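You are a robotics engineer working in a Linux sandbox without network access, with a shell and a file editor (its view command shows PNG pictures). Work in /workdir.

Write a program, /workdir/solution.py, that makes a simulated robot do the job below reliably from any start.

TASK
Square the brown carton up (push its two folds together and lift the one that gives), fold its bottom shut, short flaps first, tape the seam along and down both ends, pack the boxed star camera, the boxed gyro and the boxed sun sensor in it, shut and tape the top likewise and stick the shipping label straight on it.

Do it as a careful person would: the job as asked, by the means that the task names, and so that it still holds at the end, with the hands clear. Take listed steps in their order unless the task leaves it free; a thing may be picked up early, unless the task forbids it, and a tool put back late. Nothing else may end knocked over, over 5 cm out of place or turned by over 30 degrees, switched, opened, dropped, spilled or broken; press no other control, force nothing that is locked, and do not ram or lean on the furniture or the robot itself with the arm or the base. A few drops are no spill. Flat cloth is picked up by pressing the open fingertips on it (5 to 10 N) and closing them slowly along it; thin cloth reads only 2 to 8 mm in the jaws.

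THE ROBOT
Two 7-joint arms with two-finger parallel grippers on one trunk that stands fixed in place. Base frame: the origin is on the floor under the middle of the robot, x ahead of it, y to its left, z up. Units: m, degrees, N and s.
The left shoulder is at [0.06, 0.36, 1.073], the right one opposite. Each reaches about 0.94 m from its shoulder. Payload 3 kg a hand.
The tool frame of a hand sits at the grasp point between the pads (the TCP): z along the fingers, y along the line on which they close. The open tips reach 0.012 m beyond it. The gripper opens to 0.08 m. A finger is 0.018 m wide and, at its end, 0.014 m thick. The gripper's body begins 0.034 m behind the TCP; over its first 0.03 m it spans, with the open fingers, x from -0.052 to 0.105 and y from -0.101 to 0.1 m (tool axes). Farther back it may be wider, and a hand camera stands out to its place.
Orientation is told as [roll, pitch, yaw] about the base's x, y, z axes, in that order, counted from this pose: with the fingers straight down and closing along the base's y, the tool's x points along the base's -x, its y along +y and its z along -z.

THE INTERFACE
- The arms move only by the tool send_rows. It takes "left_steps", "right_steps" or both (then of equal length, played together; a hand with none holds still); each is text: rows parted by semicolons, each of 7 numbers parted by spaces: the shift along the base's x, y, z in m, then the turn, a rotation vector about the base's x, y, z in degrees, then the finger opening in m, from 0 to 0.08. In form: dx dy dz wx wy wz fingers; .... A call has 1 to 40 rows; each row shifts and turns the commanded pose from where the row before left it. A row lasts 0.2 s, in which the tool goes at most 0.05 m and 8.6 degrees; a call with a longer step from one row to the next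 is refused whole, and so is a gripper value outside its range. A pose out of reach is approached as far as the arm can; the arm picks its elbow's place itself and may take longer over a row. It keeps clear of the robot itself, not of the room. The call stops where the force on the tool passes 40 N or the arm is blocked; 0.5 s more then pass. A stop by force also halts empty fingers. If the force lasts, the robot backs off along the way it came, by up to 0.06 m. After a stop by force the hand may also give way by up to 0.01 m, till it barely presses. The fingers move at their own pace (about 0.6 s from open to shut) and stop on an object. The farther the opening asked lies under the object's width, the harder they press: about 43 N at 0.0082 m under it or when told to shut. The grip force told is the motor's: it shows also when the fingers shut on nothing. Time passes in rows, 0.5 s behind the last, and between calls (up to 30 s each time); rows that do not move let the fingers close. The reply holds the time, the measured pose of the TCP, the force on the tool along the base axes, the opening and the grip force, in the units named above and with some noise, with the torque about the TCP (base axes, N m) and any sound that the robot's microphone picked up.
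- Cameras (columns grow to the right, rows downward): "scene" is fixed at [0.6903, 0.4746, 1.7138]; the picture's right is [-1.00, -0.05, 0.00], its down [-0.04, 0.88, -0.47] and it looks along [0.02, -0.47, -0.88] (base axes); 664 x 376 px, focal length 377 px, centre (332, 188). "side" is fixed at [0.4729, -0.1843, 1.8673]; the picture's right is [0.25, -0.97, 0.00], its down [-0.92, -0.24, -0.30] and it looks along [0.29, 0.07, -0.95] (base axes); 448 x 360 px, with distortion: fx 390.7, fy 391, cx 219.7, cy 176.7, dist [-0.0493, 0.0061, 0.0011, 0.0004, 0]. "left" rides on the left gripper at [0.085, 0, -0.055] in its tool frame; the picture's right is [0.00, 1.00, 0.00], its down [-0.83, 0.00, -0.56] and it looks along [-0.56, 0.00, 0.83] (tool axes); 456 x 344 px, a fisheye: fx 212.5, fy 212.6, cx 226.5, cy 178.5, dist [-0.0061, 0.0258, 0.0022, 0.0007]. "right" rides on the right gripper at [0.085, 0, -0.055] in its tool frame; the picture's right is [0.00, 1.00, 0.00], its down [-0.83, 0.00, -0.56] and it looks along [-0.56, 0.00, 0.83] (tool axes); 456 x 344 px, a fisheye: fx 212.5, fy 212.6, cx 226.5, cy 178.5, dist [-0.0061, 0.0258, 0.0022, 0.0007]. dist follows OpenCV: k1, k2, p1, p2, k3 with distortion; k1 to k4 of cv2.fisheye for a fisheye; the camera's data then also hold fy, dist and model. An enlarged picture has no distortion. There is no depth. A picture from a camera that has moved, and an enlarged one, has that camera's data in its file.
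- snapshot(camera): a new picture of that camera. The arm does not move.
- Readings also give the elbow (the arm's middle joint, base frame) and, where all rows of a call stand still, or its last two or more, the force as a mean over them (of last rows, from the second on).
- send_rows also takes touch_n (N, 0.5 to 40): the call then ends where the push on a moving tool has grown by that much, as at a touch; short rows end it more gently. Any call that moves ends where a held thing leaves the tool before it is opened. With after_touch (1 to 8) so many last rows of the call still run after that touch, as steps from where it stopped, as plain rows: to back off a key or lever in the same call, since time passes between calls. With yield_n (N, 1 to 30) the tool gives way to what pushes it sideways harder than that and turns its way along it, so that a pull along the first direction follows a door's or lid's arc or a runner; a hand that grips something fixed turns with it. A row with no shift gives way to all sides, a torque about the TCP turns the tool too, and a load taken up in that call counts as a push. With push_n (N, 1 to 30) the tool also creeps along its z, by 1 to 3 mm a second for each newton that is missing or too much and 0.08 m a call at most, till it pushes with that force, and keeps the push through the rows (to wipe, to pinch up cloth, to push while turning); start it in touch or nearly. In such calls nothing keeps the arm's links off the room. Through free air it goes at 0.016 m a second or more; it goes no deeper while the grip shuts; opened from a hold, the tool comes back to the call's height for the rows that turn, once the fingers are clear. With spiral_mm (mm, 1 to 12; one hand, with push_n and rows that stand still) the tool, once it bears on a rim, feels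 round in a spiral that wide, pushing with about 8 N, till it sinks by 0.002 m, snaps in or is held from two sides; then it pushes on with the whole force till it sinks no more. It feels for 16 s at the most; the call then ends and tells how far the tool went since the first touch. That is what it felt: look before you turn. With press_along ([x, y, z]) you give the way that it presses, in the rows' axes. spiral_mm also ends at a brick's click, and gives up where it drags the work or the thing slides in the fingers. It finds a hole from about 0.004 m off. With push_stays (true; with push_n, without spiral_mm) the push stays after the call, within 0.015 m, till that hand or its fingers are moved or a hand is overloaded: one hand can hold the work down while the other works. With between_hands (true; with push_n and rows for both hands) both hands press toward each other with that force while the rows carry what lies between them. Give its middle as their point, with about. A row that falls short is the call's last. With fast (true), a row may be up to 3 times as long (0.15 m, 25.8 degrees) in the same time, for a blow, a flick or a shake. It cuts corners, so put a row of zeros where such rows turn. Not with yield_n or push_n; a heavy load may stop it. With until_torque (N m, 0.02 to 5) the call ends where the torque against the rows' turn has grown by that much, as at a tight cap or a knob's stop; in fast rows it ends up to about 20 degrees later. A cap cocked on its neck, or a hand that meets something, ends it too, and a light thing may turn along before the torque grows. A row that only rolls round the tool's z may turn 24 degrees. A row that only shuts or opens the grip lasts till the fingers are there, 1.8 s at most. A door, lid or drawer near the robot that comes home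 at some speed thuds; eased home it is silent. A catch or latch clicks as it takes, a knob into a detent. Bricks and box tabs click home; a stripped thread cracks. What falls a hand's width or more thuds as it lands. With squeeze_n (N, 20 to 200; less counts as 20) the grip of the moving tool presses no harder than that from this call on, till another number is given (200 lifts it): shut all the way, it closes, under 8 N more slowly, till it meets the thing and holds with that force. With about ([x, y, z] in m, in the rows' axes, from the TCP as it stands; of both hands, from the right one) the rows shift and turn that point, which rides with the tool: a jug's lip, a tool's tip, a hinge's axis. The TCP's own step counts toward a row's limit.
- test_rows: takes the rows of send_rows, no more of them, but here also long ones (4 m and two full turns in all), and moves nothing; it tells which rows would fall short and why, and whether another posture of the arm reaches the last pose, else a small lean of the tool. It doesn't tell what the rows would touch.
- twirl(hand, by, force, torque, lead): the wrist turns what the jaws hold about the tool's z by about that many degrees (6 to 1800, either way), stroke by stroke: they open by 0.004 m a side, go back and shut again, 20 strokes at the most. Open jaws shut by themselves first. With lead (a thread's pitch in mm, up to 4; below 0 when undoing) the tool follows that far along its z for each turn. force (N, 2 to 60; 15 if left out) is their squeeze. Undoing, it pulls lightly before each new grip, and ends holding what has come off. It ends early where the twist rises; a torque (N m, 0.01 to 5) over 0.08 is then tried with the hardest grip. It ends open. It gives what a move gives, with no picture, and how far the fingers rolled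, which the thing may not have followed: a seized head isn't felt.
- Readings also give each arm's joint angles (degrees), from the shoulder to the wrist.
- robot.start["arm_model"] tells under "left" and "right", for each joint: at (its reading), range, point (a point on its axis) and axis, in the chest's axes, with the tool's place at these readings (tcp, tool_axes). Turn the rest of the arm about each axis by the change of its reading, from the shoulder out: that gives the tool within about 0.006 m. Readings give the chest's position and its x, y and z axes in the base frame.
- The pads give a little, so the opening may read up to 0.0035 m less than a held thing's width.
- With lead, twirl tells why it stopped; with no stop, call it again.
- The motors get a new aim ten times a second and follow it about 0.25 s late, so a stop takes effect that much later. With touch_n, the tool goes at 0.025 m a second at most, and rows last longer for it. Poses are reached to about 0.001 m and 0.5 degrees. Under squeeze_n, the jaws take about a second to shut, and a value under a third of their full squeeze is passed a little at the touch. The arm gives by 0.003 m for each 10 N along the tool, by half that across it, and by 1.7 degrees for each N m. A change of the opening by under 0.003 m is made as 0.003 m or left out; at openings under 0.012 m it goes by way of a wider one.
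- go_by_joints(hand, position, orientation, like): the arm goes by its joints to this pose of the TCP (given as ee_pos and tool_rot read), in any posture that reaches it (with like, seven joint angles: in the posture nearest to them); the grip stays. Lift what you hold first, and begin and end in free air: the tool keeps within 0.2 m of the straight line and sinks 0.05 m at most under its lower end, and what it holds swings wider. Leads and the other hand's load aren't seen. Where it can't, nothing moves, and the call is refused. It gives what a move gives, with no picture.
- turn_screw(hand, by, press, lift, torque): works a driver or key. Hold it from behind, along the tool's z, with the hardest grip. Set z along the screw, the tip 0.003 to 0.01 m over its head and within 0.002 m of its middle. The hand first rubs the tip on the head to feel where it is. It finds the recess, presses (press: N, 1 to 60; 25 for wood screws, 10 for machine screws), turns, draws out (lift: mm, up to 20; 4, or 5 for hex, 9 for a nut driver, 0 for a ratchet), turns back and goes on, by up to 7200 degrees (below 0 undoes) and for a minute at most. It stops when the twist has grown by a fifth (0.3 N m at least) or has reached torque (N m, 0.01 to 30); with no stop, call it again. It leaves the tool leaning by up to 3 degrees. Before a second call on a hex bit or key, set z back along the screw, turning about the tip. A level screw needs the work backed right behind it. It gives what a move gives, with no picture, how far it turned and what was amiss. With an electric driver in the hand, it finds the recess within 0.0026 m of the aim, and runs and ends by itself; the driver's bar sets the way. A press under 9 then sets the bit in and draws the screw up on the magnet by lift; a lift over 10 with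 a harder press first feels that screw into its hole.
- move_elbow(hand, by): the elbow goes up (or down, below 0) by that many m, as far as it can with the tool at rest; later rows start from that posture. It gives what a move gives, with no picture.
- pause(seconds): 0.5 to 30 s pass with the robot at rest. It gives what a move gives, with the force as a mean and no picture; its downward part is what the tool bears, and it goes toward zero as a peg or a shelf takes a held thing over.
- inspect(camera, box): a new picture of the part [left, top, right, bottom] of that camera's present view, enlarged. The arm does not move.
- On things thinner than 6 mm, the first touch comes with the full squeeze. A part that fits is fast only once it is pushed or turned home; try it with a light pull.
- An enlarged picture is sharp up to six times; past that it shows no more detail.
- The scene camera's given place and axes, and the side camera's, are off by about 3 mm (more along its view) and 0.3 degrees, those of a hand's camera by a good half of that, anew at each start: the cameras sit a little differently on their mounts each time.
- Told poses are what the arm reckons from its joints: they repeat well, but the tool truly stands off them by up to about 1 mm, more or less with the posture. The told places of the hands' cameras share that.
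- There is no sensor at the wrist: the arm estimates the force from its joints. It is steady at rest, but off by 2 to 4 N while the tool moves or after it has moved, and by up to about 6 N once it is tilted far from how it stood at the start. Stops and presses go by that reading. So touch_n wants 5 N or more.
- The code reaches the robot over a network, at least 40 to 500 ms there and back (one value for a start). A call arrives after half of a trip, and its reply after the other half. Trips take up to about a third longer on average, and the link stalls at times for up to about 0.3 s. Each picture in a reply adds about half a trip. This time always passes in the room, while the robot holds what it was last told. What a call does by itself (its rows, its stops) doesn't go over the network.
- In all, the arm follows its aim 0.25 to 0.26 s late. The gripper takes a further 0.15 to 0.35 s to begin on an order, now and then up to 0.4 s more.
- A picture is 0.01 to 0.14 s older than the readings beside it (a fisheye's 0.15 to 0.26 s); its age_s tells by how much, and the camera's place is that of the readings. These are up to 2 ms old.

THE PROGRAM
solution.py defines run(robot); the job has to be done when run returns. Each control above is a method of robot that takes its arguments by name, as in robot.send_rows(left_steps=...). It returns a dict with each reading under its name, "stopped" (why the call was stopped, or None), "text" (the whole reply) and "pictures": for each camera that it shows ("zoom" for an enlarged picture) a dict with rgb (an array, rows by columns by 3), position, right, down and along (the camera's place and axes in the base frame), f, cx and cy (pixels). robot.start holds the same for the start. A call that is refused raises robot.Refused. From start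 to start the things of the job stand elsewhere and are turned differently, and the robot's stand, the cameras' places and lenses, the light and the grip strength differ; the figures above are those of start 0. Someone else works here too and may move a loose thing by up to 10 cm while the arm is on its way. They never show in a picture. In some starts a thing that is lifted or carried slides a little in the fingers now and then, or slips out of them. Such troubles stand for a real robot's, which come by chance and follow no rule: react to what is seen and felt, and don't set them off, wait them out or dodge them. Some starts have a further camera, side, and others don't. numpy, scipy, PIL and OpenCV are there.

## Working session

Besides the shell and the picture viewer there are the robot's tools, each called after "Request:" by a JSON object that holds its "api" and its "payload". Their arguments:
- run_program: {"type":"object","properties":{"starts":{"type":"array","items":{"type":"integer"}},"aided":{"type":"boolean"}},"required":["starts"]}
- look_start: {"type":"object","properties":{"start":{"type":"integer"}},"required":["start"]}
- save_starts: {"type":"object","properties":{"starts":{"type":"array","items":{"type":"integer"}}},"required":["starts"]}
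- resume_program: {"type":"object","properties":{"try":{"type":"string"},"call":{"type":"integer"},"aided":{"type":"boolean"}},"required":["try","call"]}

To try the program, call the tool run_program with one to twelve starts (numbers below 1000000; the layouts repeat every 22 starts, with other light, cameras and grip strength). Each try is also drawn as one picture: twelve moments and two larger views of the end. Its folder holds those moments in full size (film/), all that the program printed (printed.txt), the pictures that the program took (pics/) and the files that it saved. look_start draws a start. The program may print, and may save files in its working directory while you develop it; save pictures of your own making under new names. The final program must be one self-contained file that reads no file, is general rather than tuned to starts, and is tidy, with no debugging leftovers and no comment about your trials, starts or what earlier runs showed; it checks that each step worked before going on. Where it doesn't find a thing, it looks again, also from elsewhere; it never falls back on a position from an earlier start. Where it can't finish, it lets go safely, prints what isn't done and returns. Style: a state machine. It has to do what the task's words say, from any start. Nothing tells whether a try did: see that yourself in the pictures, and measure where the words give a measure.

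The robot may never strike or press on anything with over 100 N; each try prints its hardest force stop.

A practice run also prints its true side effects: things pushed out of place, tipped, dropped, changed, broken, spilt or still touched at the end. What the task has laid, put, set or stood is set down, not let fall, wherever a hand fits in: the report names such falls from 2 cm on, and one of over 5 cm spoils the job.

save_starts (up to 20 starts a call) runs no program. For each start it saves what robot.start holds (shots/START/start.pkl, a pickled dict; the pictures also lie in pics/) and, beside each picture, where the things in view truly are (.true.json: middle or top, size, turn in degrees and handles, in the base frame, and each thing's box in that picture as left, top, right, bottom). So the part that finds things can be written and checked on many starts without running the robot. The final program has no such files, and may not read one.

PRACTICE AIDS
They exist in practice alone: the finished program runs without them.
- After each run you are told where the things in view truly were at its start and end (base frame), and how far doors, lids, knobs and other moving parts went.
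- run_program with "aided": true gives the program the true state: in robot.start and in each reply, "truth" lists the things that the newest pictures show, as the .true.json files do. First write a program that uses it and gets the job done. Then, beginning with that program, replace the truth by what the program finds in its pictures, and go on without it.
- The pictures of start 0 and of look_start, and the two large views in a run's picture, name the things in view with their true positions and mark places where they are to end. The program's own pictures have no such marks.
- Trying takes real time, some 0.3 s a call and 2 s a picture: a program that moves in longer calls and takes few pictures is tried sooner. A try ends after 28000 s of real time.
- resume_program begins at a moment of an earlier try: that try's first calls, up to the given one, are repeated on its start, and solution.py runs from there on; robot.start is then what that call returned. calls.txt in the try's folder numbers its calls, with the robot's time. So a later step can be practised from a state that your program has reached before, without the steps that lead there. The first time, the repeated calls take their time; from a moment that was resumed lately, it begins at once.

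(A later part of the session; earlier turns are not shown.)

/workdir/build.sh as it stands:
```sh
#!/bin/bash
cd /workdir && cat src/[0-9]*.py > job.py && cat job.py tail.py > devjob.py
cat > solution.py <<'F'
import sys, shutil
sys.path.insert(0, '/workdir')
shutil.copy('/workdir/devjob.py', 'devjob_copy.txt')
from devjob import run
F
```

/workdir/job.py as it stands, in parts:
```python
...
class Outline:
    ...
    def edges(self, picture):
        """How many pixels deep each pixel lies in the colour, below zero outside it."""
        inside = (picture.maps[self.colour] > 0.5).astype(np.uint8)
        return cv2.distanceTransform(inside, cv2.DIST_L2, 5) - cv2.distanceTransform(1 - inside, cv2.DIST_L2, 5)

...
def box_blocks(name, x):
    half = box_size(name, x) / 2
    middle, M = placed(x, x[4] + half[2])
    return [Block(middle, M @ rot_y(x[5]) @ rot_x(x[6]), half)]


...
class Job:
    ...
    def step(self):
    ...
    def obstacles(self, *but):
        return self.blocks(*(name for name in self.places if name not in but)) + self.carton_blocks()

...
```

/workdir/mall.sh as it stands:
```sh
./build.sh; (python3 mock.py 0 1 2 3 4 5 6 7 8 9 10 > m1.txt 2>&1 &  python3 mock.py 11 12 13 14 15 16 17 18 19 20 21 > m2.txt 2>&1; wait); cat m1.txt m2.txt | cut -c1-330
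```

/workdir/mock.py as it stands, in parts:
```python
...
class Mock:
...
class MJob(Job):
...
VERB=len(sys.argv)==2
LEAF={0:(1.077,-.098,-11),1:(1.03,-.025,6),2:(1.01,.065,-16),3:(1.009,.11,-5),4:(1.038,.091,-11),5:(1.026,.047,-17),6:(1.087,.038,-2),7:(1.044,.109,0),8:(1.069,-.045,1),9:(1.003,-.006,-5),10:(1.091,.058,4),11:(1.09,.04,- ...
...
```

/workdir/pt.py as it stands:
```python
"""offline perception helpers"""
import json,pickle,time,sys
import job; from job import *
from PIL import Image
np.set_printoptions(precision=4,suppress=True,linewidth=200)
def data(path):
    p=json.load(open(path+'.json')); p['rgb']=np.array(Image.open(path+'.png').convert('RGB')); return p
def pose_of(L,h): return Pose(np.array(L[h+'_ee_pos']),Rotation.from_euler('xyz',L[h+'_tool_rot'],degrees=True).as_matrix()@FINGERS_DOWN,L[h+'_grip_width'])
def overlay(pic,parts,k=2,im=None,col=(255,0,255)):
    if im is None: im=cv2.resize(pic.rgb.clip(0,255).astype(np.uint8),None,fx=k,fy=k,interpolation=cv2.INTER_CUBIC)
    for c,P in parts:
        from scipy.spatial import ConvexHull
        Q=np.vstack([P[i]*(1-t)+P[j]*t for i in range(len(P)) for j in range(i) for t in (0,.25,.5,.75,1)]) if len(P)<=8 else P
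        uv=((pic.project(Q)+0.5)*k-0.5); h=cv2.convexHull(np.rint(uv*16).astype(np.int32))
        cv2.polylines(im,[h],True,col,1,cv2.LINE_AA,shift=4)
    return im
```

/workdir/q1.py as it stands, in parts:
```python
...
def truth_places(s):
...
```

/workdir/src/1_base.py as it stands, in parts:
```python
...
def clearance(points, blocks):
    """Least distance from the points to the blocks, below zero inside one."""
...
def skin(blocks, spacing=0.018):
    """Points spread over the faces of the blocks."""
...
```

```bash
cd /workdir; cat m1.txt m2.txt | sed 's/cpu [0-9]*//' > /tmp/new.txt; cp -r src /tmp/src_new; cp src_bak9/* src/; bash mall.sh >/dev/null; cat m1.txt m2.txt | sed 's/cpu [0-9]*//' > /tmp/old.txt; cp job.py /tmp/job_old.py; cp /tmp/src_new/* src/; ./build.sh; diff /tmp/old.txt /tmp/new.txt | cut -c1-260; grep -n "def make_room" -A62 src/6_job.py; grep -n "def pack" -A40 src/6_job.py; nproc
```

```text
382:    def make_room(self):
383-        """Move one thing that is in the work's way: first the boxes, then the gun."""
384-        self.choose_spots()
385-        gun_spot = self.gun_rest = self.gun_spot()
386-        needed = np.vstack([self.needed_room(), self.gun_room(gun_spot)])
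387-        work = np.vstack([self.work_room(), self.gun_room(gun_spot)])
388-        for name in BOXES:
389-            if clearance(work, self.blocks(name)) < 0.008 or self.better_moved_now(name):
390-                self.move_box_aside(name, needed)
391-                return "make_room"
392-        if gun_spot is self.places["tape gun"]:
393-            return "square_up"
394-        self.move_gun(gun_spot)
395-        return "make_room"
396-
397-    # ------------------------------------------------------------ states: the carton
398-
399-    def square_up(self):
400-        body, before = self.body, self.carton
401-
402-        def from_now(stages):
403-            return [stage._replace(opening=max(stage.opening, before[3])) for stage in stages]
404-
405-        sliding, opening = from_now(SLIDING), from_now(OPENING)
406-        self.travel(both_shifted(squaring_step(before, self.work_y, sliding[0]), up=0.14))
407-        x = self.fit_carton(body.look(*HANDS), self.form, before)
408-        if x is None or moved(before, x):
409-            return "survey" if self.form == "flat" else "check_squared"
410-        x = self.carton = (before + x) / 2
411-        steps = [squaring_step(x, self.work_y, stage) for stage in sliding]
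412-        body.move([both_shifted(steps[0], up=0.012)], speed=0.15)
413-        body.move(steps[:2], speed=0.025)
414-        body.move(squaring_steps(x, self.work_y, sliding[1:5]), speed=0.1)
415-        body.move(steps[5:], speed=0.02, dwell=1)
416-        if self.form == "flat" and body.force("left")[1] - body.force("right")[1] < 12:
417-            raise Trouble("the hands do not feel the carton's folds")
418-        body.move(squaring_steps(x, self.work_y, opening), speed=0.06, dwell=5)
419-        body.persist(squaring_steps(x, self.work_y, EASING), speed=0.08)
420-        body.move([both_shifted(body.aim, up=0.04, outward=0.025)])
421-        return "check_squared"
422-
423-    def check_squared(self):
424-        self.see_carton(("lying", (WORK_X, self.work_y, 0, 78)), ("lying", (WORK_X, self.work_y, 0, 25)),
425-                        ("lying", self.carton))
426-        if self.carton[3] < 8:
427-            self.form, self.carton[3] = "flat", 2
428-            return "survey"
429-        if self.carton[3] < 60:
430-            return "square_up"
431-        self.tick_off("squaring")
432-        return "tip_over"
433-
434-    def tip_over(self):
435-        body, tip = self.body, tipping(self.form, self.carton, self.work_y if self.form == "lying" else self.upend_y)
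436-        beside = tipping_step(tip, 0, 0.018)
437-        self.travel(both_shifted(beside, up=0.1, outward=0.02))
438-        body.move([beside], speed=0.15)
439-        body.move([tipping_step(tip, 0, -0.007)], speed=0.03, dwell=1)
440-        if body.force("left")[1] - body.force("right")[1] < 10:
441-            raise Trouble("the hands do not feel the carton's walls")
442-        arc = [tipping_step(tip, share, -0.007, tip.height) for share in np.linspace(0, 1, 7)]
443-        body.persist(arc + [tipping_step(tip, 1, -0.007, lift=0.008)], speed=0.1, spin=30)
444-        body.move([tipping_step(tip, 1, -0.007)], speed=0.02)
628:    def packed_place(self, name):
629-        way, (rim, M) = PACKING[name], self.rim()
630-        middle = rim + M[:, 0] * way.across
631-        return box_place(*middle[:2], self.carton[2] + 90 * way.long_grip, FLAT, FLOOR + way.floor)
632-
633:    def pack(self):
634-        body, name = self.body, self.to_do[0]
635-        grip = self.take_box(name, packing_grips(name))
636-        if grip is None:
637-            self.move_box_aside(name, self.needed_room())
638-            return "pack"
639-        way = PACKING[name]
640-        pose = box_grip(name, self.packed_place(name), -self.rim()[1][:, 0], way.lean, way.overhang, 0.0)
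641-        self.travel({grip.hand: raised(pose, 0.975)})
642-        body.move(solo(grip.hand, shifted(pose, UP * 0.1)), speed=0.15)
643-        self.set_down(pose, OPEN if way.long_grip else 0.07)
644-        body.move(solo(grip.hand, raised(body.aim[grip.hand], 0.975)), speed=0.12)
645-        self.see_packed(name, body.look(grip.hand))
646-        return self.after_packing(name)
647-
648-    def after_packing(self, name):
649-        self.tick_off(name)
650-        if name == "gyro":
651-            return "push_gyro_to_wall"
652-        self.see_carton()
653-        return "pack" if self.to_do[0] in BOXES else "fold_short_flaps"
654-
655-    def see_packed(self, name, pictures):
656-        if find(name, pictures, near=[self.packed_place(name)]) is None:
657-            raise Trouble(f"the {name} is not seen in the carton")
658-
659-    def is_in_carton(self, name):
660-        rim, M = self.rim()
661-        picture, _ = self.look_from({"left": looking(rim + vec(-0.05, 0.02, 0.28), rim), "right": self.parked("right")})
662-        return any(np.all(np.abs((np.r_[spot, 0] - rim) @ M)[:2] < (HALF_WIDTH, HALF_LENGTH))
663-                   for spot in picture.spots(BOXES[name].colour, 0.05, 6e-4))
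664-
665-    def push_gyro_to_wall(self):
666-        body, hand, (rim, M) = self.body, "right", self.rim()
667-        foot = vec(*rim[:2], FLOOR + 0.036)
668-
669-        def at(back, up=0.0):
670-            return Pose(foot - M[:, 0] * back + UP * up, leaning(-M[:, 0], min(17 + 400 * back, 35)), 0.02)
671-
672-        self.travel({"left": self.parked("left")})
673-        self.travel({hand: at(0.047, 0.18)})
2
```

```bash
cd /workdir; cat > mc2.py <<'E'
"""Monte Carlo of a box that is moved when the hand first comes for it"""
import sys,io,contextlib
args=sys.argv[1:]; sys.argv=['x']
src=open('mock.py').read()
exec(src.split('for n in map(int')[0]); VERB=False
class DJob(MJob):
    def search(s,*names):
        for k,v in s.P.items(): s.places.setdefault(k,v)
        if s.carton is None: s.carton=s.C
        return [None,None]
    def examine(s,name): return s.places[name]
    def still_there(s,n,p):
        if n==s.victim:
            s.victim=None
            for _ in range(50):
                a=s.rng.uniform(0,2*np.pi); x=s.places[n].copy(); x[:2]+=s.rng.uniform(0.05,0.1)*vec(np.cos(a),np.sin(a))
                if clearance(skin(box_blocks(n,x)),s.obstacles(n))>0.01 and x[0]>0.56 and -s.edges['right']+0.04<x[1]<s.edges['left']-0.04:
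                    s.places[n]=x; s.moved=(n,x[:3].round(3).tolist()); return False
        return True
    def draw(s,name,*a):
        x=s.places[name]; MJob.draw(s,name,*a); s.log.append('DRAW(%.2f %.2f->%.2f %.2f)'%(*x[:2],*s.places[name][:2])); s.drawn=True
def trial(seed,force=None):
    global n
    rng=np.random.default_rng(seed); n=seed%22
    r=Mock(n); j=DJob(r); r.job=j; j.P=truth_places(n); j.C=j.P.pop('lying'); j.log=[]; j.rng=rng; j.drawn=False; j.moved=None
    j.P['tape gun']=j.P.pop('gun'); j.P['label feeder']=j.P.pop('feeder'); j.P['leaflet']=vec(*LEAF.get(n,(1.1,0,0)))
    j.victim=max(BOXES,key=lambda b:j.P[b][0]+rng.normal(0,0.06)); out=io.StringIO(); t=time.time(); st=None
    with contextlib.redirect_stdout(out):
        while j.state!='done' and not ('star camera' not in j.to_do):
            st=j.state; j.step()
    lines=[l for l in out.getvalue().split('\n') if l and 'joints?' not in l]
    ok='star camera' not in j.to_do
    if not ok or j.drawn or lines: print(seed,n,'OK' if ok else 'FAIL',j.moved,'cpu',round(time.time()-t),[l for l in j.log if 'DRAW' in l],lines[:3],{k:round(v*1000) for k,v in r.minroom.items() if v<0.008},flush=True)
    return ok
if args:
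    R=[trial(s) for s in range(int(args[0]),int(args[1]))]; print(sum(R),len(R))
E
(timeout 560 python3 mc2.py 0 44 > m1.txt 2>&1 & timeout 560 python3 mc2.py 44 88 > m2.txt 2>&1; wait); cat m1.txt m2.txt | cut -c1-300
```

```text
1 1 FAIL ('sun sensor', [0.977, 0.26, 58.0]) cpu 5 [] ['pack: the sun sensor is out of reach', 'pack: the sun sensor is out of reach', 'pack: the sun sensor is out of reach'] {}
6 6 OK ('sun sensor', [0.954, 0.198, 80.0]) cpu 7 ['DRAW(0.95 0.20->0.89 0.20)'] ['make_room: there is no room to draw the sun sensor nearer'] {'pack': -11}
11 11 FAIL ('sun sensor', [0.981, 0.318, -46.0]) cpu 6 [] ['make_room: the sun sensor is out of reach', 'pack: the sun sensor is out of reach', 'pack: the sun sensor is out of reach'] {}
13 13 OK ('gyro', [0.943, 0.237, -47.0]) cpu 7 ['DRAW(0.94 0.24->0.88 0.21)'] [] {'make_room': -11}
19 19 OK ('star camera', [0.97, -0.507, -16.0]) cpu 11 ['DRAW(0.97 -0.51->0.88 -0.57)'] [] {'make_room': -8}
21 21 OK ('sun sensor', [0.981, 0.292, -151.0]) cpu 10 ['DRAW(0.98 0.29->0.89 0.23)'] [] {'make_room': -9}
23 1 FAIL ('sun sensor', [0.977, 0.335, 58.0]) cpu 84 [] ['pack: there is no room to draw the sun sensor nearer', 'pack: there is no room to draw the sun sensor nearer', 'pack: there is no room to draw the sun sensor nearer'] {}
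28 6 OK ('sun sensor', [0.931, 0.096, 80.0]) cpu 14 ['DRAW(0.93 0.10->0.87 0.13)', 'DRAW(0.87 0.13->0.84 0.16)'] ['make_room: there is no room to draw the sun sensor nearer'] {'pack': -11}
33 11 OK ('sun sensor', [0.912, 0.326, -46.0]) cpu 7 ['DRAW(0.91 0.33->0.88 0.27)'] [] {'make_room': -11}
35 13 OK ('gyro', [0.919, 0.246, -47.0]) cpu 6 ['DRAW(0.92 0.25->0.89 0.22)'] [] {'make_room': -11}
41 19 OK ('star camera', [0.952, -0.613, -16.0]) cpu 7 ['DRAW(0.95 -0.61->0.86 -0.58)'] [] {'make_room': -11}
41 44
50 6 OK ('sun sensor', [0.906, 0.26, 80.0]) cpu 7 ['DRAW(0.91 0.26->0.82 0.32)'] [] {'make_room': -8}
53 9 OK ('sun sensor', [0.866, 0.336, -160.0]) cpu 8 ['DRAW(0.87 0.34->0.84 0.31)'] [] {'make_room': -15}
67 1 OK ('sun sensor', [0.967, 0.249, 58.0]) cpu 5 ['DRAW(0.97 0.25->0.88 0.25)'] [] {'pack': -8}
72 6 OK ('sun sensor', [0.944, 0.227, 80.0]) cpu 7 ['DRAW(0.94 0.23->0.91 0.20)'] [] {}
75 9 OK ('sun sensor', [0.961, 0.266, -160.0]) cpu 6 ['DRAW(0.96 0.27->0.87 0.27)'] [] {'make_room': -11}
44 44
```

```bash
cd /workdir; (timeout 560 python3 mc.py 0 40 > m1.txt 2>&1 & timeout 560 python3 mc.py 40 80 > m2.txt 2>&1; wait); cat m1.txt m2.txt | cut -c1-300
```

```text
21 there is no room to draw the tape gun nearer 056_start6/state_89.pkl bottom [0.906, -0.423, -147.925, 1.0] [] 2
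[(('ok', 0.0), 12), (('ok', 1.0), 11), (('ok', 2.0), 10), (('ok', 3.0), 6), (('there is no room to draw the tape gun nearer', 1.0), 1)]
58 there is no room to draw the tape gun nearer 062_start28/state_87.pkl bottom [0.806, -0.449, -104.969, 2.0] [] 2
62 there is no room to draw the tape gun nearer 062_start17/state_101.pkl bottom [0.697, -0.318, -76.372, 2.0] [] 2
[(('ok', 0.0), 14), (('ok', 1.0), 11), (('ok', 2.0), 7), (('ok', 3.0), 6), (('there is no room to draw the tape gun nearer', 2.0), 2)]
```

```bash
cd /workdir; ./build.sh; rm -rf src_bak10; cp -r src src_bak10; cat cfg.py; cat solution.py; awk 'length>120' job.py | wc -l
```

```text
RESUME=None
WATCH=('square_up','tip_over','fold_','spread','drag','tape','label','pack','push_gyro','set_down','take','_gun','tumble','draw')
def hook(job): return False
import sys, shutil
sys.path.insert(0, '/workdir')
shutil.copy('/workdir/devjob.py', 'devjob_copy.txt')
from devjob import run
0
```

Request:
{"api": "run_program", "payload": {"starts": [440,443,444,445,446,448,449,451,452,453,454,456]}}

```text
start 440: the program ran to its end; ended at 715 s after 367 calls; force stops 0; side effects: none; picture: runs/078_start440/film.png
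truly, at the start (base frame, m): boxed star camera middle [0.8, -0.554, 0.761], turned -23.0 degrees; brown carton inside top [0.701, 0.011, 0.818], turned -93.0 degrees; boxed gyro middle [0.612, 0.324, 0.76], turned -6.0 degrees; boxed sun sensor middle [0.602, 0.224, 0.756], turned -90.0 degrees; shipping label middle [0.844, 0.329, 0.815], turned -66.0 degrees; brown carton back bottom flap middle [0.65, -0.137, 0.751], turned to 0.0 degrees (shut 90.0, open 0.0); brown carton left bottom flap middle [0.663, 0.048, 0.748], turned to 0.0 degrees (shut 90.0, open 0.0); brown carton front bottom flap middle [0.657, 0.013, 0.742], turned to 0.0 degrees (shut 90.0, open 0.0); brown carton back wall middle [0.739, -0.141, 0.751], turned to 178.0 degrees (shut 90.0, open 0.0); brown carton right wall middle [0.738, -0.176, 0.744], turned to 2.0 degrees (shut 90.0, open 0.0); brown carton left wall middle [0.747, 0.044, 0.748], turned to 2.0 degrees (shut 90.0, open 0.0); label feeder middle [0.868, 0.339, 0.777], turned -66.0 degrees; brown carton back top flap middle [0.828, -0.145, 0.751], turned to 0.0 degrees (shut 90.0, open 0.0); red tape gun middle [0.76, -0.35, 0.769], turned -7.0 degrees; brown carton left top flap middle [0.832, 0.04, 0.748], turned to 0.0 degrees (shut 90.0, open 0.0)
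truly, at the end (base frame, m): brown carton middle [0.626, -0.102, 0.792], turned 162.0 degrees; boxed star camera middle [0.655, -0.004, 0.804], turned -109.0 degrees; brown carton inside top [0.651, -0.029, 0.748], turned 162.0 degrees; boxed gyro middle [0.661, 0.007, 0.763], turned 72.0 degrees; boxed sun sensor middle [0.639, -0.057, 0.761], turned 162.0 degrees; shipping label middle [0.631, -0.055, 0.845], turned -109.0 degrees; red tape gun middle [0.76, -0.35, 0.769], turned -7.0 degrees; brown carton front top flap middle [0.638, -0.066, 0.843], turned to 90.3 degrees (shut 90.0, open 0.0)
truly, parts that move: brown carton back bottom flap turns from 90 (shut) to 0 (open) degrees: 0 at the start, 0 to 90.3 on the way, 90 at the end; brown carton left bottom flap turns from 90 (shut) to 0 (open) degrees: 0 at the start, 0 to 157.3 on the way, 89.7 at the end; brown carton front bottom flap turns from 90 (shut) to 0 (open) degrees: 0 at the start, -2.1 to 90.3 on the way, 90 at the end; brown carton back wall turns from 90 (shut) to 0 (open) degrees: 178 at the start, 45.8 to 178 on the way, 92.6 at the end; brown carton right wall turns from 90 (shut) to 0 (open) degrees: 2 at the start, 2 to 134.2 on the way, 87.4 at the end; brown carton left wall turns from 90 (shut) to 0 (open) degrees: 2 at the start, 2 to 134.2 on the way, 87.4 at the end; brown carton back top flap turns from 90 (shut) to 0 (open) degrees: 0 at the start, -63.7 to 90.4 on the way, 90.2 at the end; brown carton left top flap turns from 90 (shut) to 0 (open) degrees: 0 at the start, 0 to 157.3 on the way, 91.9 at the end
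last state finish t=714
LABEL [ 0.6485 -0.0287 71.75    4.5    90.     90.     90.     89.8125 -0.0363  0.0069 -1.5   ] truth:

start 443: the program ran to its end; ended at 789 s after 429 calls; force stops 0; side effects: none; picture: runs/078_start443/film.png
truly, at the start (base frame, m): brown carton middle [0.697, 0.068, 0.742], turned -74.0 degrees; boxed star camera middle [0.727, -0.418, 0.761], turned -125.0 degrees; brown carton inside top [0.654, 0.056, 0.818], turned -74.0 degrees; boxed gyro middle [0.66, 0.368, 0.76], turned -123.0 degrees; boxed sun sensor middle [0.829, 0.245, 0.756], turned -161.0 degrees; shipping label middle [0.862, 0.44, 0.815], turned -75.0 degrees; brown carton back bottom flap middle [0.653, -0.101, 0.751], turned to 0.0 degrees (shut 90.0, open 0.0); brown carton front bottom flap middle [0.612, 0.043, 0.742], turned to 0.0 degrees (shut 90.0, open 0.0); brown carton back wall middle [0.738, -0.076, 0.751], turned to 178.0 degrees (shut 90.0, open 0.0); brown carton left bottom flap middle [0.606, 0.078, 0.748], turned to 0.0 degrees (shut 90.0, open 0.0); brown carton left wall middle [0.687, 0.102, 0.748], turned to 2.0 degrees (shut 90.0, open 0.0); red tape gun middle [0.807, -0.225, 0.769], turned 2.0 degrees; brown carton back top flap middle [0.824, -0.052, 0.751], turned to 0.0 degrees (shut 90.0, open 0.0); brown carton left top flap middle [0.769, 0.125, 0.748], turned to 0.0 degrees (shut 90.0, open 0.0); brown carton front top flap middle [0.783, 0.092, 0.742], turned to 0.0 degrees (shut 90.0, open 0.0)
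truly, at the end (base frame, m): brown carton middle [0.631, -0.073, 0.792], turned 161.0 degrees; boxed star camera middle [0.653, 0.016, 0.804], turned -109.0 degrees; brown carton inside top [0.655, -0.001, 0.748], turned 161.0 degrees; boxed gyro middle [0.66, 0.037, 0.763], turned -108.0 degrees; boxed sun sensor middle [0.64, -0.029, 0.761], turned 163.0 degrees; shipping label middle [0.633, -0.02, 0.845], turned -109.0 degrees
truly, parts that move: brown carton back bottom flap turns from 90 (shut) to 0 (open) degrees: 0 at the start, 0 to 90.3 on the way, 90 at the end; brown carton front bottom flap turns from 90 (shut) to 0 (open) degrees: 0 at the start, -0.4 to 90.3 on the way, 90 at the end; brown carton back wall turns from 90 (shut) to 0 (open) degrees: 178 at the start, 46.9 to 178 on the way, 92.6 at the end; brown carton left bottom flap turns from 90 (shut) to 0 (open) degrees: 0 at the start, 0 to 154 on the way, 89.7 at the end; brown carton left wall turns from 90 (shut) to 0 (open) degrees: 2 at the start, 2 to 133.1 on the way, 87.4 at the end; brown carton back top flap turns from 90 (shut) to 0 (open) degrees: 0 at the start, -62.1 to 90.3 on the way, 90.1 at the end; brown carton left top flap turns from 90 (shut) to 0 (open) degrees: 0 at the start, 0 to 155.3 on the way, 90.6 at the end; brown carton front top flap turns from 90 (shut) to 0 (open) degrees: 0 at the start, -63.1 to 90.3 on the way, 90.1 at the end
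last state finish t=789
pack: stopped in row 12 (left hand): the held thing left the tool; the commanded pose is now the measured one
pack: the fingers have met something on their way to the gyro
LABEL [ 0.6496  0.0061 70.      5.25   90.     90.     90.     90.     -0.0292  0.0097  0.8438] truth:

start 444: the program ran to its end; ended at 706 s after 351 calls; force stops 0; side effects: none; picture: runs/078_start444/film.png
truly, at the start (base frame, m): brown carton middle [0.689, 0.081, 0.742], turned -82.0 degrees; boxed star camera middle [0.615, -0.478, 0.761], turned 3.0 degrees; brown carton inside top [0.645, 0.075, 0.818], turned -82.0 degrees; boxed gyro middle [0.706, 0.288, 0.76], turned 153.0 degrees; boxed sun sensor middle [0.817, 0.308, 0.756], turned -20.0 degrees; shipping label middle [0.689, 0.419, 0.815], turned -85.0 degrees; brown carton back bottom flap middle [0.623, -0.08, 0.751], turned to 0.0 degrees (shut 90.0, open 0.0); brown carton back wall middle [0.711, -0.067, 0.751], turned to 178.0 degrees (shut 90.0, open 0.0); red tape gun middle [0.71, -0.309, 0.769], turned 8.0 degrees; brown carton back top flap middle [0.799, -0.054, 0.751], turned to 0.0 degrees (shut 90.0, open 0.0); label feeder middle [0.715, 0.422, 0.777], turned -85.0 degrees; brown carton front bottom flap middle [0.601, 0.068, 0.742], turned to 0.0 degrees (shut 90.0, open 0.0); brown carton left bottom flap middle [0.6, 0.103, 0.748], turned to 0.0 degrees (shut 90.0, open 0.0); brown carton left wall middle [0.684, 0.116, 0.748], turned to 2.0 degrees (shut 90.0, open 0.0); brown carton front top flap middle [0.777, 0.094, 0.742], turned to 0.0 degrees (shut 90.0, open 0.0); brown carton left top flap middle [0.768, 0.128, 0.748], turned to 0.0 degrees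 (shut 90.0, open 0.0)
truly, at the end (base frame, m): brown carton middle [0.628, -0.1, 0.792], turned 160.0 degrees; boxed star camera middle [0.656, -0.01, 0.804], turned 70.0 degrees; brown carton inside top [0.655, -0.028, 0.748], turned 160.0 degrees; boxed gyro middle [0.662, 0.01, 0.763], turned -110.0 degrees; boxed sun sensor middle [0.639, -0.054, 0.761], turned 159.0 degrees; shipping label middle [0.631, -0.049, 0.845], turned -111.0 degrees; label feeder middle [0.715, 0.422, 0.777], turned -85.0 degrees; red tape gun middle [0.711, -0.309, 0.769], turned 8.0 degrees; brown carton front top flap middle [0.641, -0.064, 0.843], turned to 90.3 degrees (shut 90.0, open 0.0)
truly, parts that move: brown carton back bottom flap turns from 90 (shut) to 0 (open) degrees: 0 at the start, 0 to 90.4 on the way, 90 at the end; brown carton back wall turns from 90 (shut) to 0 (open) degrees: 178 at the start, 46.5 to 178 on the way, 92.6 at the end; brown carton back top flap turns from 90 (shut) to 0 (open) degrees: 0 at the start, -61.7 to 90.4 on the way, 90.2 at the end; brown carton front bottom flap turns from 90 (shut) to 0 (open) degrees: 0 at the start, 0 to 90.3 on the way, 90 at the end; brown carton left bottom flap turns from 90 (shut) to 0 (open) degrees: 0 at the start, 0 to 151.4 on the way, 89.7 at the end; brown carton left wall turns from 90 (shut) to 0 (open) degrees: 2 at the start, 2 to 133.5 on the way, 87.4 at the end; brown carton front top flap turns from 90 (shut) to 0 (open) degrees: 0 at the start, -65.4 to 90.4 on the way, 90.3 at the end; brown carton left top flap turns from 90 (shut) to 0 (open) degrees: 0 at the start, 0 to 157.5 on the way, 92.2 at the end
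last state finish t=706
LABEL [ 0.6513 -0.0232 69.4375  5.5938 90.     90.     90.     89.8125 -0.0302  0.0098 -0.75  ] truth:

start 445: the program ran to its end; ended at 702 s after 357 calls; force stops 0; side effects: none; picture: runs/078_start445/film.png
truly, at the start (base frame, m): brown carton middle [0.719, -0.014, 0.742], turned -106.0 degrees; boxed star camera middle [0.713, -0.509, 0.761], turned -102.0 degrees; brown carton inside top [0.676, -0.002, 0.818], turned -106.0 degrees; boxed gyro middle [0.67, 0.225, 0.76], turned 157.0 degrees; boxed sun sensor middle [0.782, 0.215, 0.756], turned -156.0 degrees; shipping label middle [0.711, 0.378, 0.815], turned -78.0 degrees; brown carton back wall middle [0.678, -0.158, 0.751], turned to 178.0 degrees (shut 90.0, open 0.0); brown carton back bottom flap middle [0.592, -0.134, 0.751], turned to 0.0 degrees (shut 90.0, open 0.0); red tape gun middle [0.719, -0.36, 0.769], turned 6.0 degrees; brown carton back top flap middle [0.763, -0.183, 0.751], turned to 0.0 degrees (shut 90.0, open 0.0); label feeder middle [0.736, 0.383, 0.777], turned -78.0 degrees; brown carton front bottom flap middle [0.633, 0.01, 0.742], turned to 0.0 degrees (shut 90.0, open 0.0); brown carton front top flap middle [0.804, -0.039, 0.742], turned to 0.0 degrees (shut 90.0, open 0.0); brown carton left wall middle [0.729, 0.02, 0.748], turned to 2.0 degrees (shut 90.0, open 0.0); brown carton left bottom flap middle [0.647, 0.043, 0.748], turned to 0.0 degrees (shut 90.0, open 0.0); brown carton left top flap middle [0.81, -0.004, 0.748], turned to 0.0 degrees (shut 90.0, open 0.0)
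truly, at the end (base frame, m): brown carton middle [0.634, -0.102, 0.792], turned 164.0 degrees; brown carton inside top [0.656, -0.028, 0.748], turned 164.0 degrees; boxed gyro middle [0.663, 0.009, 0.763], turned -106.0 degrees; boxed sun sensor middle [0.645, -0.062, 0.761], turned -17.0 degrees; shipping label middle [0.634, -0.051, 0.845], turned -107.0 degrees; label feeder middle [0.736, 0.383, 0.777], turned -78.0 degrees; red tape gun middle [0.718, -0.359, 0.769], turned 6.0 degrees; brown carton front top flap middle [0.645, -0.065, 0.843], turned to 90.3 degrees (shut 90.0, open 0.0)
truly, parts that move: brown carton back wall turns from 90 (shut) to 0 (open) degrees: 178 at the start, 47.2 to 178 on the way, 92.6 at the end; brown carton back bottom flap turns from 90 (shut) to 0 (open) degrees: 0 at the start, 0 to 90.3 on the way, 90 at the end; brown carton back top flap turns from 90 (shut) to 0 (open) degrees: 0 at the start, -64.2 to 90.4 on the way, 90.2 at the end; brown carton front bottom flap turns from 90 (shut) to 0 (open) degrees: 0 at the start, -3 to 90.4 on the way, 90 at the end; brown carton front top flap turns from 90 (shut) to 0 (open) degrees: 0 at the start, -62.8 to 90.3 on the way, 90.3 at the end; brown carton left wall turns from 90 (shut) to 0 (open) degrees: 2 at the start, 2 to 132.8 on the way, 87.4 at the end; brown carton left bottom flap turns from 90 (shut) to 0 (open) degrees: 0 at the start, 0 to 157.7 on the way, 89.7 at the end; brown carton left top flap turns from 90 (shut) to 0 (open) degrees: 0 at the start, 0 to 154.8 on the way, 90.4 at the end
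last state finish t=702
LABEL [ 0.6528 -0.0261 73.875   5.2812 90.     90.     90.     90.375  -0.0303  0.0119 -1.5   ] truth:

start 446: the program ran to its end; ended at 730 s after 362 calls; force stops 0; side effects: none; picture: runs/078_start446/film.png
truly, at the start (base frame, m): boxed star camera middle [0.68, -0.398, 0.761], turned 142.0 degrees; brown carton inside top [0.692, 0.115, 0.818], turned -90.0 degrees; boxed gyro middle [0.656, 0.356, 0.76], turned -163.0 degrees; boxed sun sensor middle [0.916, 0.161, 0.756], turned 80.0 degrees; shipping label middle [0.792, 0.43, 0.815], turned -90.0 degrees; brown carton left bottom flap middle [0.652, 0.15, 0.748], turned to 0.0 degrees (shut 90.0, open 0.0); brown carton right bottom flap middle [0.652, -0.07, 0.744], turned to -0.0 degrees (shut 90.0, open 0.0); brown carton back bottom flap middle [0.648, -0.035, 0.751], turned to 0.0 degrees (shut 90.0, open 0.0); brown carton front bottom flap middle [0.648, 0.115, 0.742], turned to 0.0 degrees (shut 90.0, open 0.0); brown carton left wall middle [0.737, 0.15, 0.748], turned to 2.0 degrees (shut 90.0, open 0.0); label feeder middle [0.818, 0.43, 0.777], turned -90.0 degrees; brown carton back wall middle [0.737, -0.035, 0.751], turned to 178.0 degrees (shut 90.0, open 0.0); red tape gun middle [0.751, -0.248, 0.769], turned 5.0 degrees; brown carton left top flap middle [0.822, 0.15, 0.748], turned to 0.0 degrees (shut 90.0, open 0.0)
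truly, at the end (base frame, m): brown carton middle [0.627, -0.094, 0.792], turned 161.0 degrees; boxed star camera middle [0.656, 0.001, 0.804], turned -108.0 degrees; brown carton inside top [0.651, -0.021, 0.748], turned 161.0 degrees; boxed gyro middle [0.662, 0.015, 0.763], turned -108.0 degrees; boxed sun sensor middle [0.64, -0.05, 0.759], turned 162.0 degrees; shipping label middle [0.63, -0.045, 0.845], turned -110.0 degrees; label feeder middle [0.817, 0.43, 0.777], turned -90.0 degrees; red tape gun middle [0.745, -0.249, 0.769], turned 5.0 degrees
truly, parts that move: brown carton left bottom flap turns from 90 (shut) to 0 (open) degrees: 0 at the start, 0 to 159.7 on the way, 90 at the end; brown carton right bottom flap turns from 90 (shut) to 0 (open) degrees: -0 at the start, -0 to 153.8 on the way, 89.8 at the end; brown carton back bottom flap turns from 90 (shut) to 0 (open) degrees: 0 at the start, 0 to 90.3 on the way, 90 at the end; brown carton front bottom flap turns from 90 (shut) to 0 (open) degrees: 0 at the start, -2.2 to 90.3 on the way, 90 at the end; brown carton left wall turns from 90 (shut) to 0 (open) degrees: 2 at the start, 2 to 133.8 on the way, 87.4 at the end; brown carton back wall turns from 90 (shut) to 0 (open) degrees: 178 at the start, 46.2 to 178 on the way, 92.6 at the end; brown carton left top flap turns from 90 (shut) to 0 (open) degrees: 0 at the start, 0 to 154.2 on the way, 90.2 at the end; brown carton front top flap turns from 90 (shut) to 0 (open) degrees: 0 at the start, -61.9 to 90.3 on the way, 90.3 at the end
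last state finish t=730
LABEL [ 0.6482 -0.0211 71.1875  4.7812 90.     90.     90.     89.625  -0.0333  0.01   -1.5938] truth:

start 448: the program ran to its end; ended at 863 s after 450 calls; force stops 0; side effects: none; picture: runs/078_start448/film.png
truly, at the start (base frame, m): brown carton middle [0.701, 0.09, 0.742], turned -96.0 degrees; boxed star camera middle [0.809, -0.468, 0.761], turned 83.0 degrees; brown carton inside top [0.656, 0.094, 0.818], turned -96.0 degrees; boxed gyro middle [0.648, 0.376, 0.76], turned 156.0 degrees; boxed sun sensor middle [0.815, 0.308, 0.756], turned 49.0 degrees; shipping label middle [0.85, 0.455, 0.815], turned -112.0 degrees; brown carton left bottom flap middle [0.62, 0.133, 0.748], turned to 0.0 degrees (shut 90.0, open 0.0); brown carton right bottom flap middle [0.597, -0.086, 0.744], turned to -0.0 degrees (shut 90.0, open 0.0); brown carton back bottom flap middle [0.597, -0.05, 0.751], turned to 0.0 degrees (shut 90.0, open 0.0); brown carton front bottom flap middle [0.612, 0.099, 0.742], turned to 0.0 degrees (shut 90.0, open 0.0); brown carton right wall middle [0.682, -0.095, 0.744], turned to 2.0 degrees (shut 90.0, open 0.0); brown carton left wall middle [0.704, 0.125, 0.748], turned to 2.0 degrees (shut 90.0, open 0.0); brown carton back wall middle [0.685, -0.059, 0.751], turned to 178.0 degrees (shut 90.0, open 0.0); label feeder middle [0.874, 0.446, 0.777], turned -112.0 degrees; red tape gun middle [0.742, -0.25, 0.769], turned 16.0 degrees; brown carton back top flap middle [0.774, -0.069, 0.751], turned to 0.0 degrees (shut 90.0, open 0.0)
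truly, at the end (base frame, m): brown carton middle [0.628, -0.104, 0.792], turned 163.0 degrees; boxed star camera middle [0.656, -0.007, 0.804], turned 73.0 degrees; brown carton inside top [0.65, -0.031, 0.748], turned 163.0 degrees; boxed gyro middle [0.66, 0.005, 0.763], turned -107.0 degrees; boxed sun sensor middle [0.64, -0.058, 0.759], turned -15.0 degrees; shipping label middle [0.625, -0.055, 0.845], turned -107.0 degrees; red tape gun middle [0.741, -0.249, 0.769], turned 17.0 degrees; brown carton front top flap middle [0.639, -0.068, 0.843], turned to 90.3 degrees (shut 90.0, open 0.0)
truly, parts that move: brown carton left bottom flap turns from 90 (shut) to 0 (open) degrees: 0 at the start, 0 to 163.5 on the way, 92.2 at the end; brown carton right bottom flap turns from 90 (shut) to 0 (open) degrees: -0 at the start, -0 to 150 on the way, 89.7 at the end; brown carton back bottom flap turns from 90 (shut) to 0 (open) degrees: 0 at the start, 0 to 90.4 on the way, 90 at the end; brown carton front bottom flap turns from 90 (shut) to 0 (open) degrees: 0 at the start, -2.5 to 90.4 on the way, 90 at the end; brown carton right wall turns from 90 (shut) to 0 (open) degrees: 2 at the start, 2 to 133.5 on the way, 87.4 at the end; brown carton left wall turns from 90 (shut) to 0 (open) degrees: 2 at the start, 2 to 133.5 on the way, 87.4 at the end; brown carton back wall turns from 90 (shut) to 0 (open) degrees: 178 at the start, 46.5 to 178 on the way, 92.6 at the end; brown carton back top flap turns from 90 (shut) to 0 (open) degrees: 0 at the start, -63.4 to 90.4 on the way, 90.2 at the end
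last state finish t=863
pack: stopped in row 4 (left hand): the held thing left the tool; the commanded pose is now the measured one
pack: stopped in row 16 (left hand): the held thing left the tool; the commanded pose is now the measured one
pack: the fingers have met something on their way to the star camera
LABEL [ 0.6484 -0.0297 73.6875  4.5312 90.     90.     90.0625 89.875  -0.0325  0.0141 -0.1875] truth:

start 449: the program ran to its end; ended at 719 s after 378 calls; force stops 0; side effects: none; picture: runs/078_start449/film.png
truly, at the start (base frame, m): brown carton middle [0.721, 0.109, 0.742], turned -91.0 degrees; boxed star camera middle [0.763, -0.388, 0.761], turned 18.0 degrees; brown carton inside top [0.676, 0.11, 0.818], turned -91.0 degrees; boxed gyro middle [0.68, 0.309, 0.76], turned 67.0 degrees; boxed sun sensor middle [0.891, 0.26, 0.756], turned -160.0 degrees; shipping label middle [0.816, 0.442, 0.815], turned -85.0 degrees; brown carton back bottom flap middle [0.628, -0.038, 0.751], turned to 0.0 degrees (shut 90.0, open 0.0); brown carton left bottom flap middle [0.637, 0.147, 0.748], turned to 0.0 degrees (shut 90.0, open 0.0); red tape gun middle [0.701, -0.213, 0.769], turned 0.0 degrees; brown carton front bottom flap middle [0.632, 0.112, 0.742], turned to 0.0 degrees (shut 90.0, open 0.0); brown carton back wall middle [0.717, -0.04, 0.751], turned to 178.0 degrees (shut 90.0, open 0.0); brown carton left wall middle [0.722, 0.144, 0.748], turned to 2.0 degrees (shut 90.0, open 0.0); label feeder middle [0.842, 0.444, 0.777], turned -85.0 degrees; brown carton left top flap middle [0.807, 0.142, 0.748], turned to 0.0 degrees (shut 90.0, open 0.0); brown carton back top flap middle [0.806, -0.043, 0.751], turned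 to 0.0 degrees (shut 90.0, open 0.0)
truly, at the end (base frame, m): brown carton middle [0.629, -0.065, 0.792], turned 162.0 degrees; boxed star camera middle [0.657, 0.03, 0.804], turned 71.0 degrees; brown carton inside top [0.653, 0.008, 0.748], turned 162.0 degrees; boxed gyro middle [0.662, 0.044, 0.763], turned 71.0 degrees; boxed sun sensor middle [0.642, -0.018, 0.759], turned 162.0 degrees; shipping label middle [0.629, -0.014, 0.845], turned -108.0 degrees; red tape gun middle [0.699, -0.212, 0.769], turned 1.0 degrees; label feeder middle [0.842, 0.444, 0.777], turned -85.0 degrees
truly, parts that move: brown carton back bottom flap turns from 90 (shut) to 0 (open) degrees: 0 at the start, 0 to 90.3 on the way, 90 at the end; brown carton left bottom flap turns from 90 (shut) to 0 (open) degrees: 0 at the start, 0 to 158.6 on the way, 89.7 at the end; brown carton front bottom flap turns from 90 (shut) to 0 (open) degrees: 0 at the start, -3.4 to 90.4 on the way, 90 at the end; brown carton back wall turns from 90 (shut) to 0 (open) degrees: 178 at the start, 46.5 to 178 on the way, 92.6 at the end; brown carton left wall turns from 90 (shut) to 0 (open) degrees: 2 at the start, 2 to 133.5 on the way, 87.4 at the end; brown carton left top flap turns from 90 (shut) to 0 (open) degrees: 0 at the start, 0 to 156.6 on the way, 91.4 at the end; brown carton back top flap turns from 90 (shut) to 0 (open) degrees: 0 at the start, -63.6 to 90.4 on the way, 90.2 at the end; brown carton front top flap turns from 90 (shut) to 0 (open) degrees: 0 at the start, -63.7 to 90.3 on the way, 90.3 at the end
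last state finish t=719
LABEL [ 0.6495  0.0111 71.4375  4.625  90.     90.     90.0625 88.375  -0.0305  0.0122 -0.375 ] truth:

start 451: the program ran to its end; ended at 866 s after 385 calls; force stops 1, the hardest at 40 N; side effects: none; picture: runs/078_start451/film.png
truly, at the start (base frame, m): boxed star camera middle [0.705, -0.443, 0.761], turned 97.0 degrees; brown carton inside top [0.692, 0.115, 0.818], turned -90.0 degrees; boxed gyro middle [0.738, 0.281, 0.76], turned -35.0 degrees; boxed sun sensor middle [0.914, 0.247, 0.756], turned -46.0 degrees; shipping label middle [0.792, 0.43, 0.815], turned -90.0 degrees; brown carton left bottom flap middle [0.652, 0.15, 0.748], turned to 0.0 degrees (shut 90.0, open 0.0); label feeder middle [0.818, 0.43, 0.777], turned -90.0 degrees; brown carton back bottom flap middle [0.648, -0.035, 0.751], turned to 0.0 degrees (shut 90.0, open 0.0); brown carton front bottom flap middle [0.648, 0.115, 0.742], turned to 0.0 degrees (shut 90.0, open 0.0); brown carton left wall middle [0.737, 0.15, 0.748], turned to 2.0 degrees (shut 90.0, open 0.0)
truly, at the end (base frame, m): brown carton middle [0.631, -0.092, 0.792], turned 161.0 degrees; boxed star camera middle [0.655, 0.002, 0.804], turned -109.0 degrees; brown carton inside top [0.655, -0.019, 0.748], turned 161.0 degrees; boxed gyro middle [0.661, 0.018, 0.763], turned 71.0 degrees; boxed sun sensor middle [0.638, -0.049, 0.761], turned 161.0 degrees; shipping label middle [0.634, -0.041, 0.845], turned -109.0 degrees; label feeder middle [0.817, 0.43, 0.777], turned -90.0 degrees; red tape gun middle [0.752, -0.247, 0.769], turned 5.0 degrees
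truly, parts that move: brown carton left bottom flap turns from 90 (shut) to 0 (open) degrees: 0 at the start, 0 to 160.8 on the way, 91.1 at the end; brown carton back bottom flap turns from 90 (shut) to 0 (open) degrees: 0 at the start, 0 to 90.3 on the way, 90 at the end; brown carton front bottom flap turns from 90 (shut) to 0 (open) degrees: 0 at the start, -1.9 to 90.3 on the way, 90 at the end; brown carton left wall turns from 90 (shut) to 0 (open) degrees: 2 at the start, 2 to 132.4 on the way, 87.4 at the end; brown carton back wall turns from 90 (shut) to 0 (open) degrees: 178 at the start, 47.6 to 178 on the way, 92.6 at the end; brown carton left top flap turns from 90 (shut) to 0 (open) degrees: 0 at the start, 0 to 154.7 on the way, 90.6 at the end; brown carton front top flap turns from 90 (shut) to 0 (open) degrees: 0 at the start, -62.6 to 90.3 on the way, 90.2 at the end; brown carton back top flap turns from 90 (shut) to 0 (open) degrees: 0 at the start, -63.1 to 90.4 on the way, 90.2 at the end
last state finish t=865
make_room: the fingers missed the gyro
LABEL [ 0.6506 -0.0135 70.75    4.9375 90.     90.     90.     88.6875 -0.0303  0.01    0.8438] truth:

start 452: the program ran to its end; ended at 730 s after 366 calls; force stops 0; side effects: none; picture: runs/078_start452/film.png
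truly, at the start (base frame, m): brown carton middle [0.704, 0.085, 0.742], turned -99.0 degrees; boxed star camera middle [0.769, -0.459, 0.761], turned -98.0 degrees; brown carton inside top [0.66, 0.093, 0.818], turned -99.0 degrees; boxed gyro middle [0.706, 0.288, 0.76], turned -85.0 degrees; boxed sun sensor middle [0.875, 0.275, 0.756], turned -145.0 degrees; shipping label middle [0.873, 0.45, 0.815], turned -68.0 degrees; brown carton back bottom flap middle [0.591, -0.048, 0.751], turned to 0.0 degrees (shut 90.0, open 0.0); brown carton right wall middle [0.673, -0.097, 0.744], turned to 2.0 degrees (shut 90.0, open 0.0); brown carton back wall middle [0.679, -0.062, 0.751], turned to 178.0 degrees (shut 90.0, open 0.0); brown carton left bottom flap middle [0.626, 0.134, 0.748], turned to 0.0 degrees (shut 90.0, open 0.0); brown carton front bottom flap middle [0.616, 0.1, 0.742], turned to 0.0 degrees (shut 90.0, open 0.0); brown carton back top flap middle [0.767, -0.077, 0.751], turned to 0.0 degrees (shut 90.0, open 0.0); red tape gun middle [0.73, -0.256, 0.769], turned 5.0 degrees; label feeder middle [0.897, 0.46, 0.777], turned -68.0 degrees; brown carton left wall middle [0.709, 0.12, 0.748], turned to 2.0 degrees (shut 90.0, open 0.0); brown carton left top flap middle [0.793, 0.106, 0.748], turned to 0.0 degrees (shut 90.0, open 0.0)
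truly, at the end (base frame, m): brown carton middle [0.629, -0.104, 0.792], turned 162.0 degrees; boxed star camera middle [0.655, -0.008, 0.804], turned 72.0 degrees; brown carton inside top [0.652, -0.031, 0.748], turned 162.0 degrees; boxed gyro middle [0.661, 0.006, 0.763], turned 72.0 degrees; boxed sun sensor middle [0.642, -0.059, 0.761], turned 162.0 degrees; shipping label middle [0.63, -0.053, 0.845], turned -109.0 degrees; red tape gun middle [0.731, -0.254, 0.769], turned 5.0 degrees; brown carton front top flap middle [0.641, -0.068, 0.843], turned to 90.3 degrees (shut 90.0, open 0.0)
truly, parts that move: brown carton back bottom flap turns from 90 (shut) to 0 (open) degrees: 0 at the start, 0 to 90.3 on the way, 90 at the end; brown carton right wall turns from 90 (shut) to 0 (open) degrees: 2 at the start, 2 to 133.8 on the way, 87.4 at the end; brown carton back wall turns from 90 (shut) to 0 (open) degrees: 178 at the start, 46.2 to 178 on the way, 92.6 at the end; brown carton left bottom flap turns from 90 (shut) to 0 (open) degrees: 0 at the start, 0 to 158.9 on the way, 89.7 at the end; brown carton front bottom flap turns from 90 (shut) to 0 (open) degrees: 0 at the start, -2.6 to 90.3 on the way, 90 at the end; brown carton back top flap turns from 90 (shut) to 0 (open) degrees: 0 at the start, -62.8 to 90.4 on the way, 90.2 at the end; brown carton left wall turns from 90 (shut) to 0 (open) degrees: 2 at the start, 2 to 133.8 on the way, 87.4 at the end; brown carton left top flap turns from 90 (shut) to 0 (open) degrees: 0 at the start, 0 to 155.7 on the way, 90.8 at the end
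last state finish t=730
LABEL [ 0.6509 -0.0291 71.25    4.875  90.     90.     90.0625 88.9375 -0.0311  0.0116 -0.1875] truth:

start 453: the program ran to its end; ended at 838 s after 350 calls; force stops 0; side effects: pk gun is still touched; picture: runs/078_start453/film.png
truly, at the start (base frame, m): brown carton middle [0.669, 0.133, 0.742], turned -80.0 degrees; boxed star camera middle [0.643, -0.473, 0.761], turned -28.0 degrees; brown carton inside top [0.625, 0.126, 0.818], turned -80.0 degrees; boxed gyro middle [0.867, 0.264, 0.76], turned -47.0 degrees; boxed sun sensor middle [0.618, 0.309, 0.756], turned -154.0 degrees; shipping label middle [0.832, 0.411, 0.815], turned -107.0 degrees; brown carton back bottom flap middle [0.607, -0.03, 0.751], turned to 0.0 degrees (shut 90.0, open 0.0); brown carton back wall middle [0.694, -0.015, 0.751], turned to 178.0 degrees (shut 90.0, open 0.0); red tape gun middle [0.781, -0.274, 0.769], turned 12.0 degrees; brown carton back top flap middle [0.782, 0.0, 0.751], turned to 0.0 degrees (shut 90.0, open 0.0); brown carton front bottom flap middle [0.582, 0.118, 0.742], turned to 0.0 degrees (shut 90.0, open 0.0); brown carton left bottom flap middle [0.58, 0.154, 0.748], turned to 0.0 degrees (shut 90.0, open 0.0); brown carton left wall middle [0.664, 0.168, 0.748], turned to 2.0 degrees (shut 90.0, open 0.0); brown carton front top flap middle [0.757, 0.148, 0.742], turned to 0.0 degrees (shut 90.0, open 0.0); brown carton left top flap middle [0.747, 0.182, 0.748], turned to 0.0 degrees (shut 90.0, open 0.0)
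truly, at the end (base frame, m): brown carton middle [0.655, -0.067, 0.866], turned -4.0 degrees; boxed star camera middle [0.643, -0.473, 0.761], turned -28.0 degrees; brown carton inside top [0.66, 0.01, 0.911], turned -4.0 degrees; boxed gyro middle [0.659, 0.468, 0.76], turned -44.0 degrees; boxed sun sensor middle [0.695, 0.364, 0.756], turned -147.0 degrees; shipping label middle [0.832, 0.411, 0.815], turned -107.0 degrees; brown carton left bottom flap middle [0.59, 0.013, 0.912], turned to 91.7 degrees (shut 90.0, open 0.0); red tape gun middle [0.778, -0.223, 0.821], turned -123.0 degrees; brown carton left wall middle [0.552, 0.018, 0.866], turned to 87.4 degrees (shut 90.0, open 0.0); brown carton front bottom flap middle [0.657, -0.029, 0.917], turned to 90.2 degrees (shut 90.0, open 0.0); brown carton back bottom flap middle [0.67, 0.048, 0.917], turned to 90.3 degrees (shut 90.0, open 0.0); brown carton back wall middle [0.673, 0.086, 0.866], turned to 92.6 degrees (shut 90.0, open 0.0); brown carton right bottom flap middle [0.737, 0.005, 0.912], turned to 91.3 degrees (shut 90.0, open 0.0); brown carton left top flap middle [0.552, 0.018, 0.782], turned to 0.0 degrees (shut 90.0, open 0.0); brown carton front top flap middle [0.655, -0.066, 0.778], turned to 1.3 degrees (shut 90.0, open 0.0); brown carton right top flap middle [0.774, 0.001, 0.782], turned to 1.5 degrees (shut 90.0, open 0.0)
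truly, parts that move: brown carton back bottom flap turns from 90 (shut) to 0 (open) degrees: 0 at the start, 0 to 90.3 on the way, 90.3 at the end; brown carton back wall turns from 90 (shut) to 0 (open) degrees: 178 at the start, 46 to 178 on the way, 92.6 at the end; brown carton back top flap turns from 90 (shut) to 0 (open) degrees: 0 at the start, -1.9 to 1.3 on the way, -1.2 at the end; brown carton front bottom flap turns from 90 (shut) to 0 (open) degrees: 0 at the start, -2 to 90.4 on the way, 90.2 at the end; brown carton left bottom flap turns from 90 (shut) to 0 (open) degrees: 0 at the start, 0 to 156.6 on the way, 91.7 at the end; brown carton left wall turns from 90 (shut) to 0 (open) degrees: 2 at the start, 2 to 134 on the way, 87.4 at the end; brown carton front top flap turns from 90 (shut) to 0 (open) degrees: 0 at the start, 0 to 1.5 on the way, 1.3 at the end; brown carton left top flap turns from 90 (shut) to 0 (open) degrees: 0 at the start, 0 to 0 on the way, 0 at the end
last state recover t=838
tape: stopped in row 5 (right hand): the held thing left the tool; the commanded pose is now the measured one
tape: the tape gun has slid in the fingers
tape: a pose is out of reach
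tape: a pose is out of reach
tape: stopped in row 19 (right hand): the held thing left the tool; the commanded pose is now the measured one
tape: a pose is out of reach
recover: stopped in row 3 (left hand): the arm was blocked (arm near the other arm); the commanded pose is now the measured one
finish: a pose is out

start 454: the program ran to its end; ended at 830 s after 420 calls; force stops 0; side effects: none; picture: runs/078_start454/film.png
truly, at the start (base frame, m): boxed star camera middle [0.767, -0.54, 0.761], turned 68.0 degrees; brown carton inside top [0.65, 0.001, 0.818], turned -107.0 degrees; boxed gyro middle [0.658, 0.208, 0.76], turned -180.0 degrees; boxed sun sensor middle [0.859, -0.151, 0.756], turned 174.0 degrees; shipping label middle [0.755, 0.287, 0.815], turned -82.0 degrees; label feeder middle [0.781, 0.291, 0.777], turned -82.0 degrees; brown carton back bottom flap middle [0.563, -0.13, 0.751], turned to 0.0 degrees (shut 90.0, open 0.0); brown carton left bottom flap middle [0.622, 0.046, 0.748], turned to 0.0 degrees (shut 90.0, open 0.0); brown carton back wall middle [0.648, -0.156, 0.751], turned to 178.0 degrees (shut 90.0, open 0.0); brown carton left wall middle [0.703, 0.021, 0.748], turned to 2.0 degrees (shut 90.0, open 0.0); brown carton front bottom flap middle [0.608, 0.014, 0.742], turned to 0.0 degrees (shut 90.0, open 0.0); brown carton back top flap middle [0.733, -0.182, 0.751], turned to 0.0 degrees (shut 90.0, open 0.0); brown carton left top flap middle [0.784, -0.004, 0.748], turned to 0.0 degrees (shut 90.0, open 0.0); red tape gun middle [0.755, -0.345, 0.769], turned -10.0 degrees; brown carton front top flap middle [0.777, -0.039, 0.742], turned to 0.0 degrees (shut 90.0, open 0.0)
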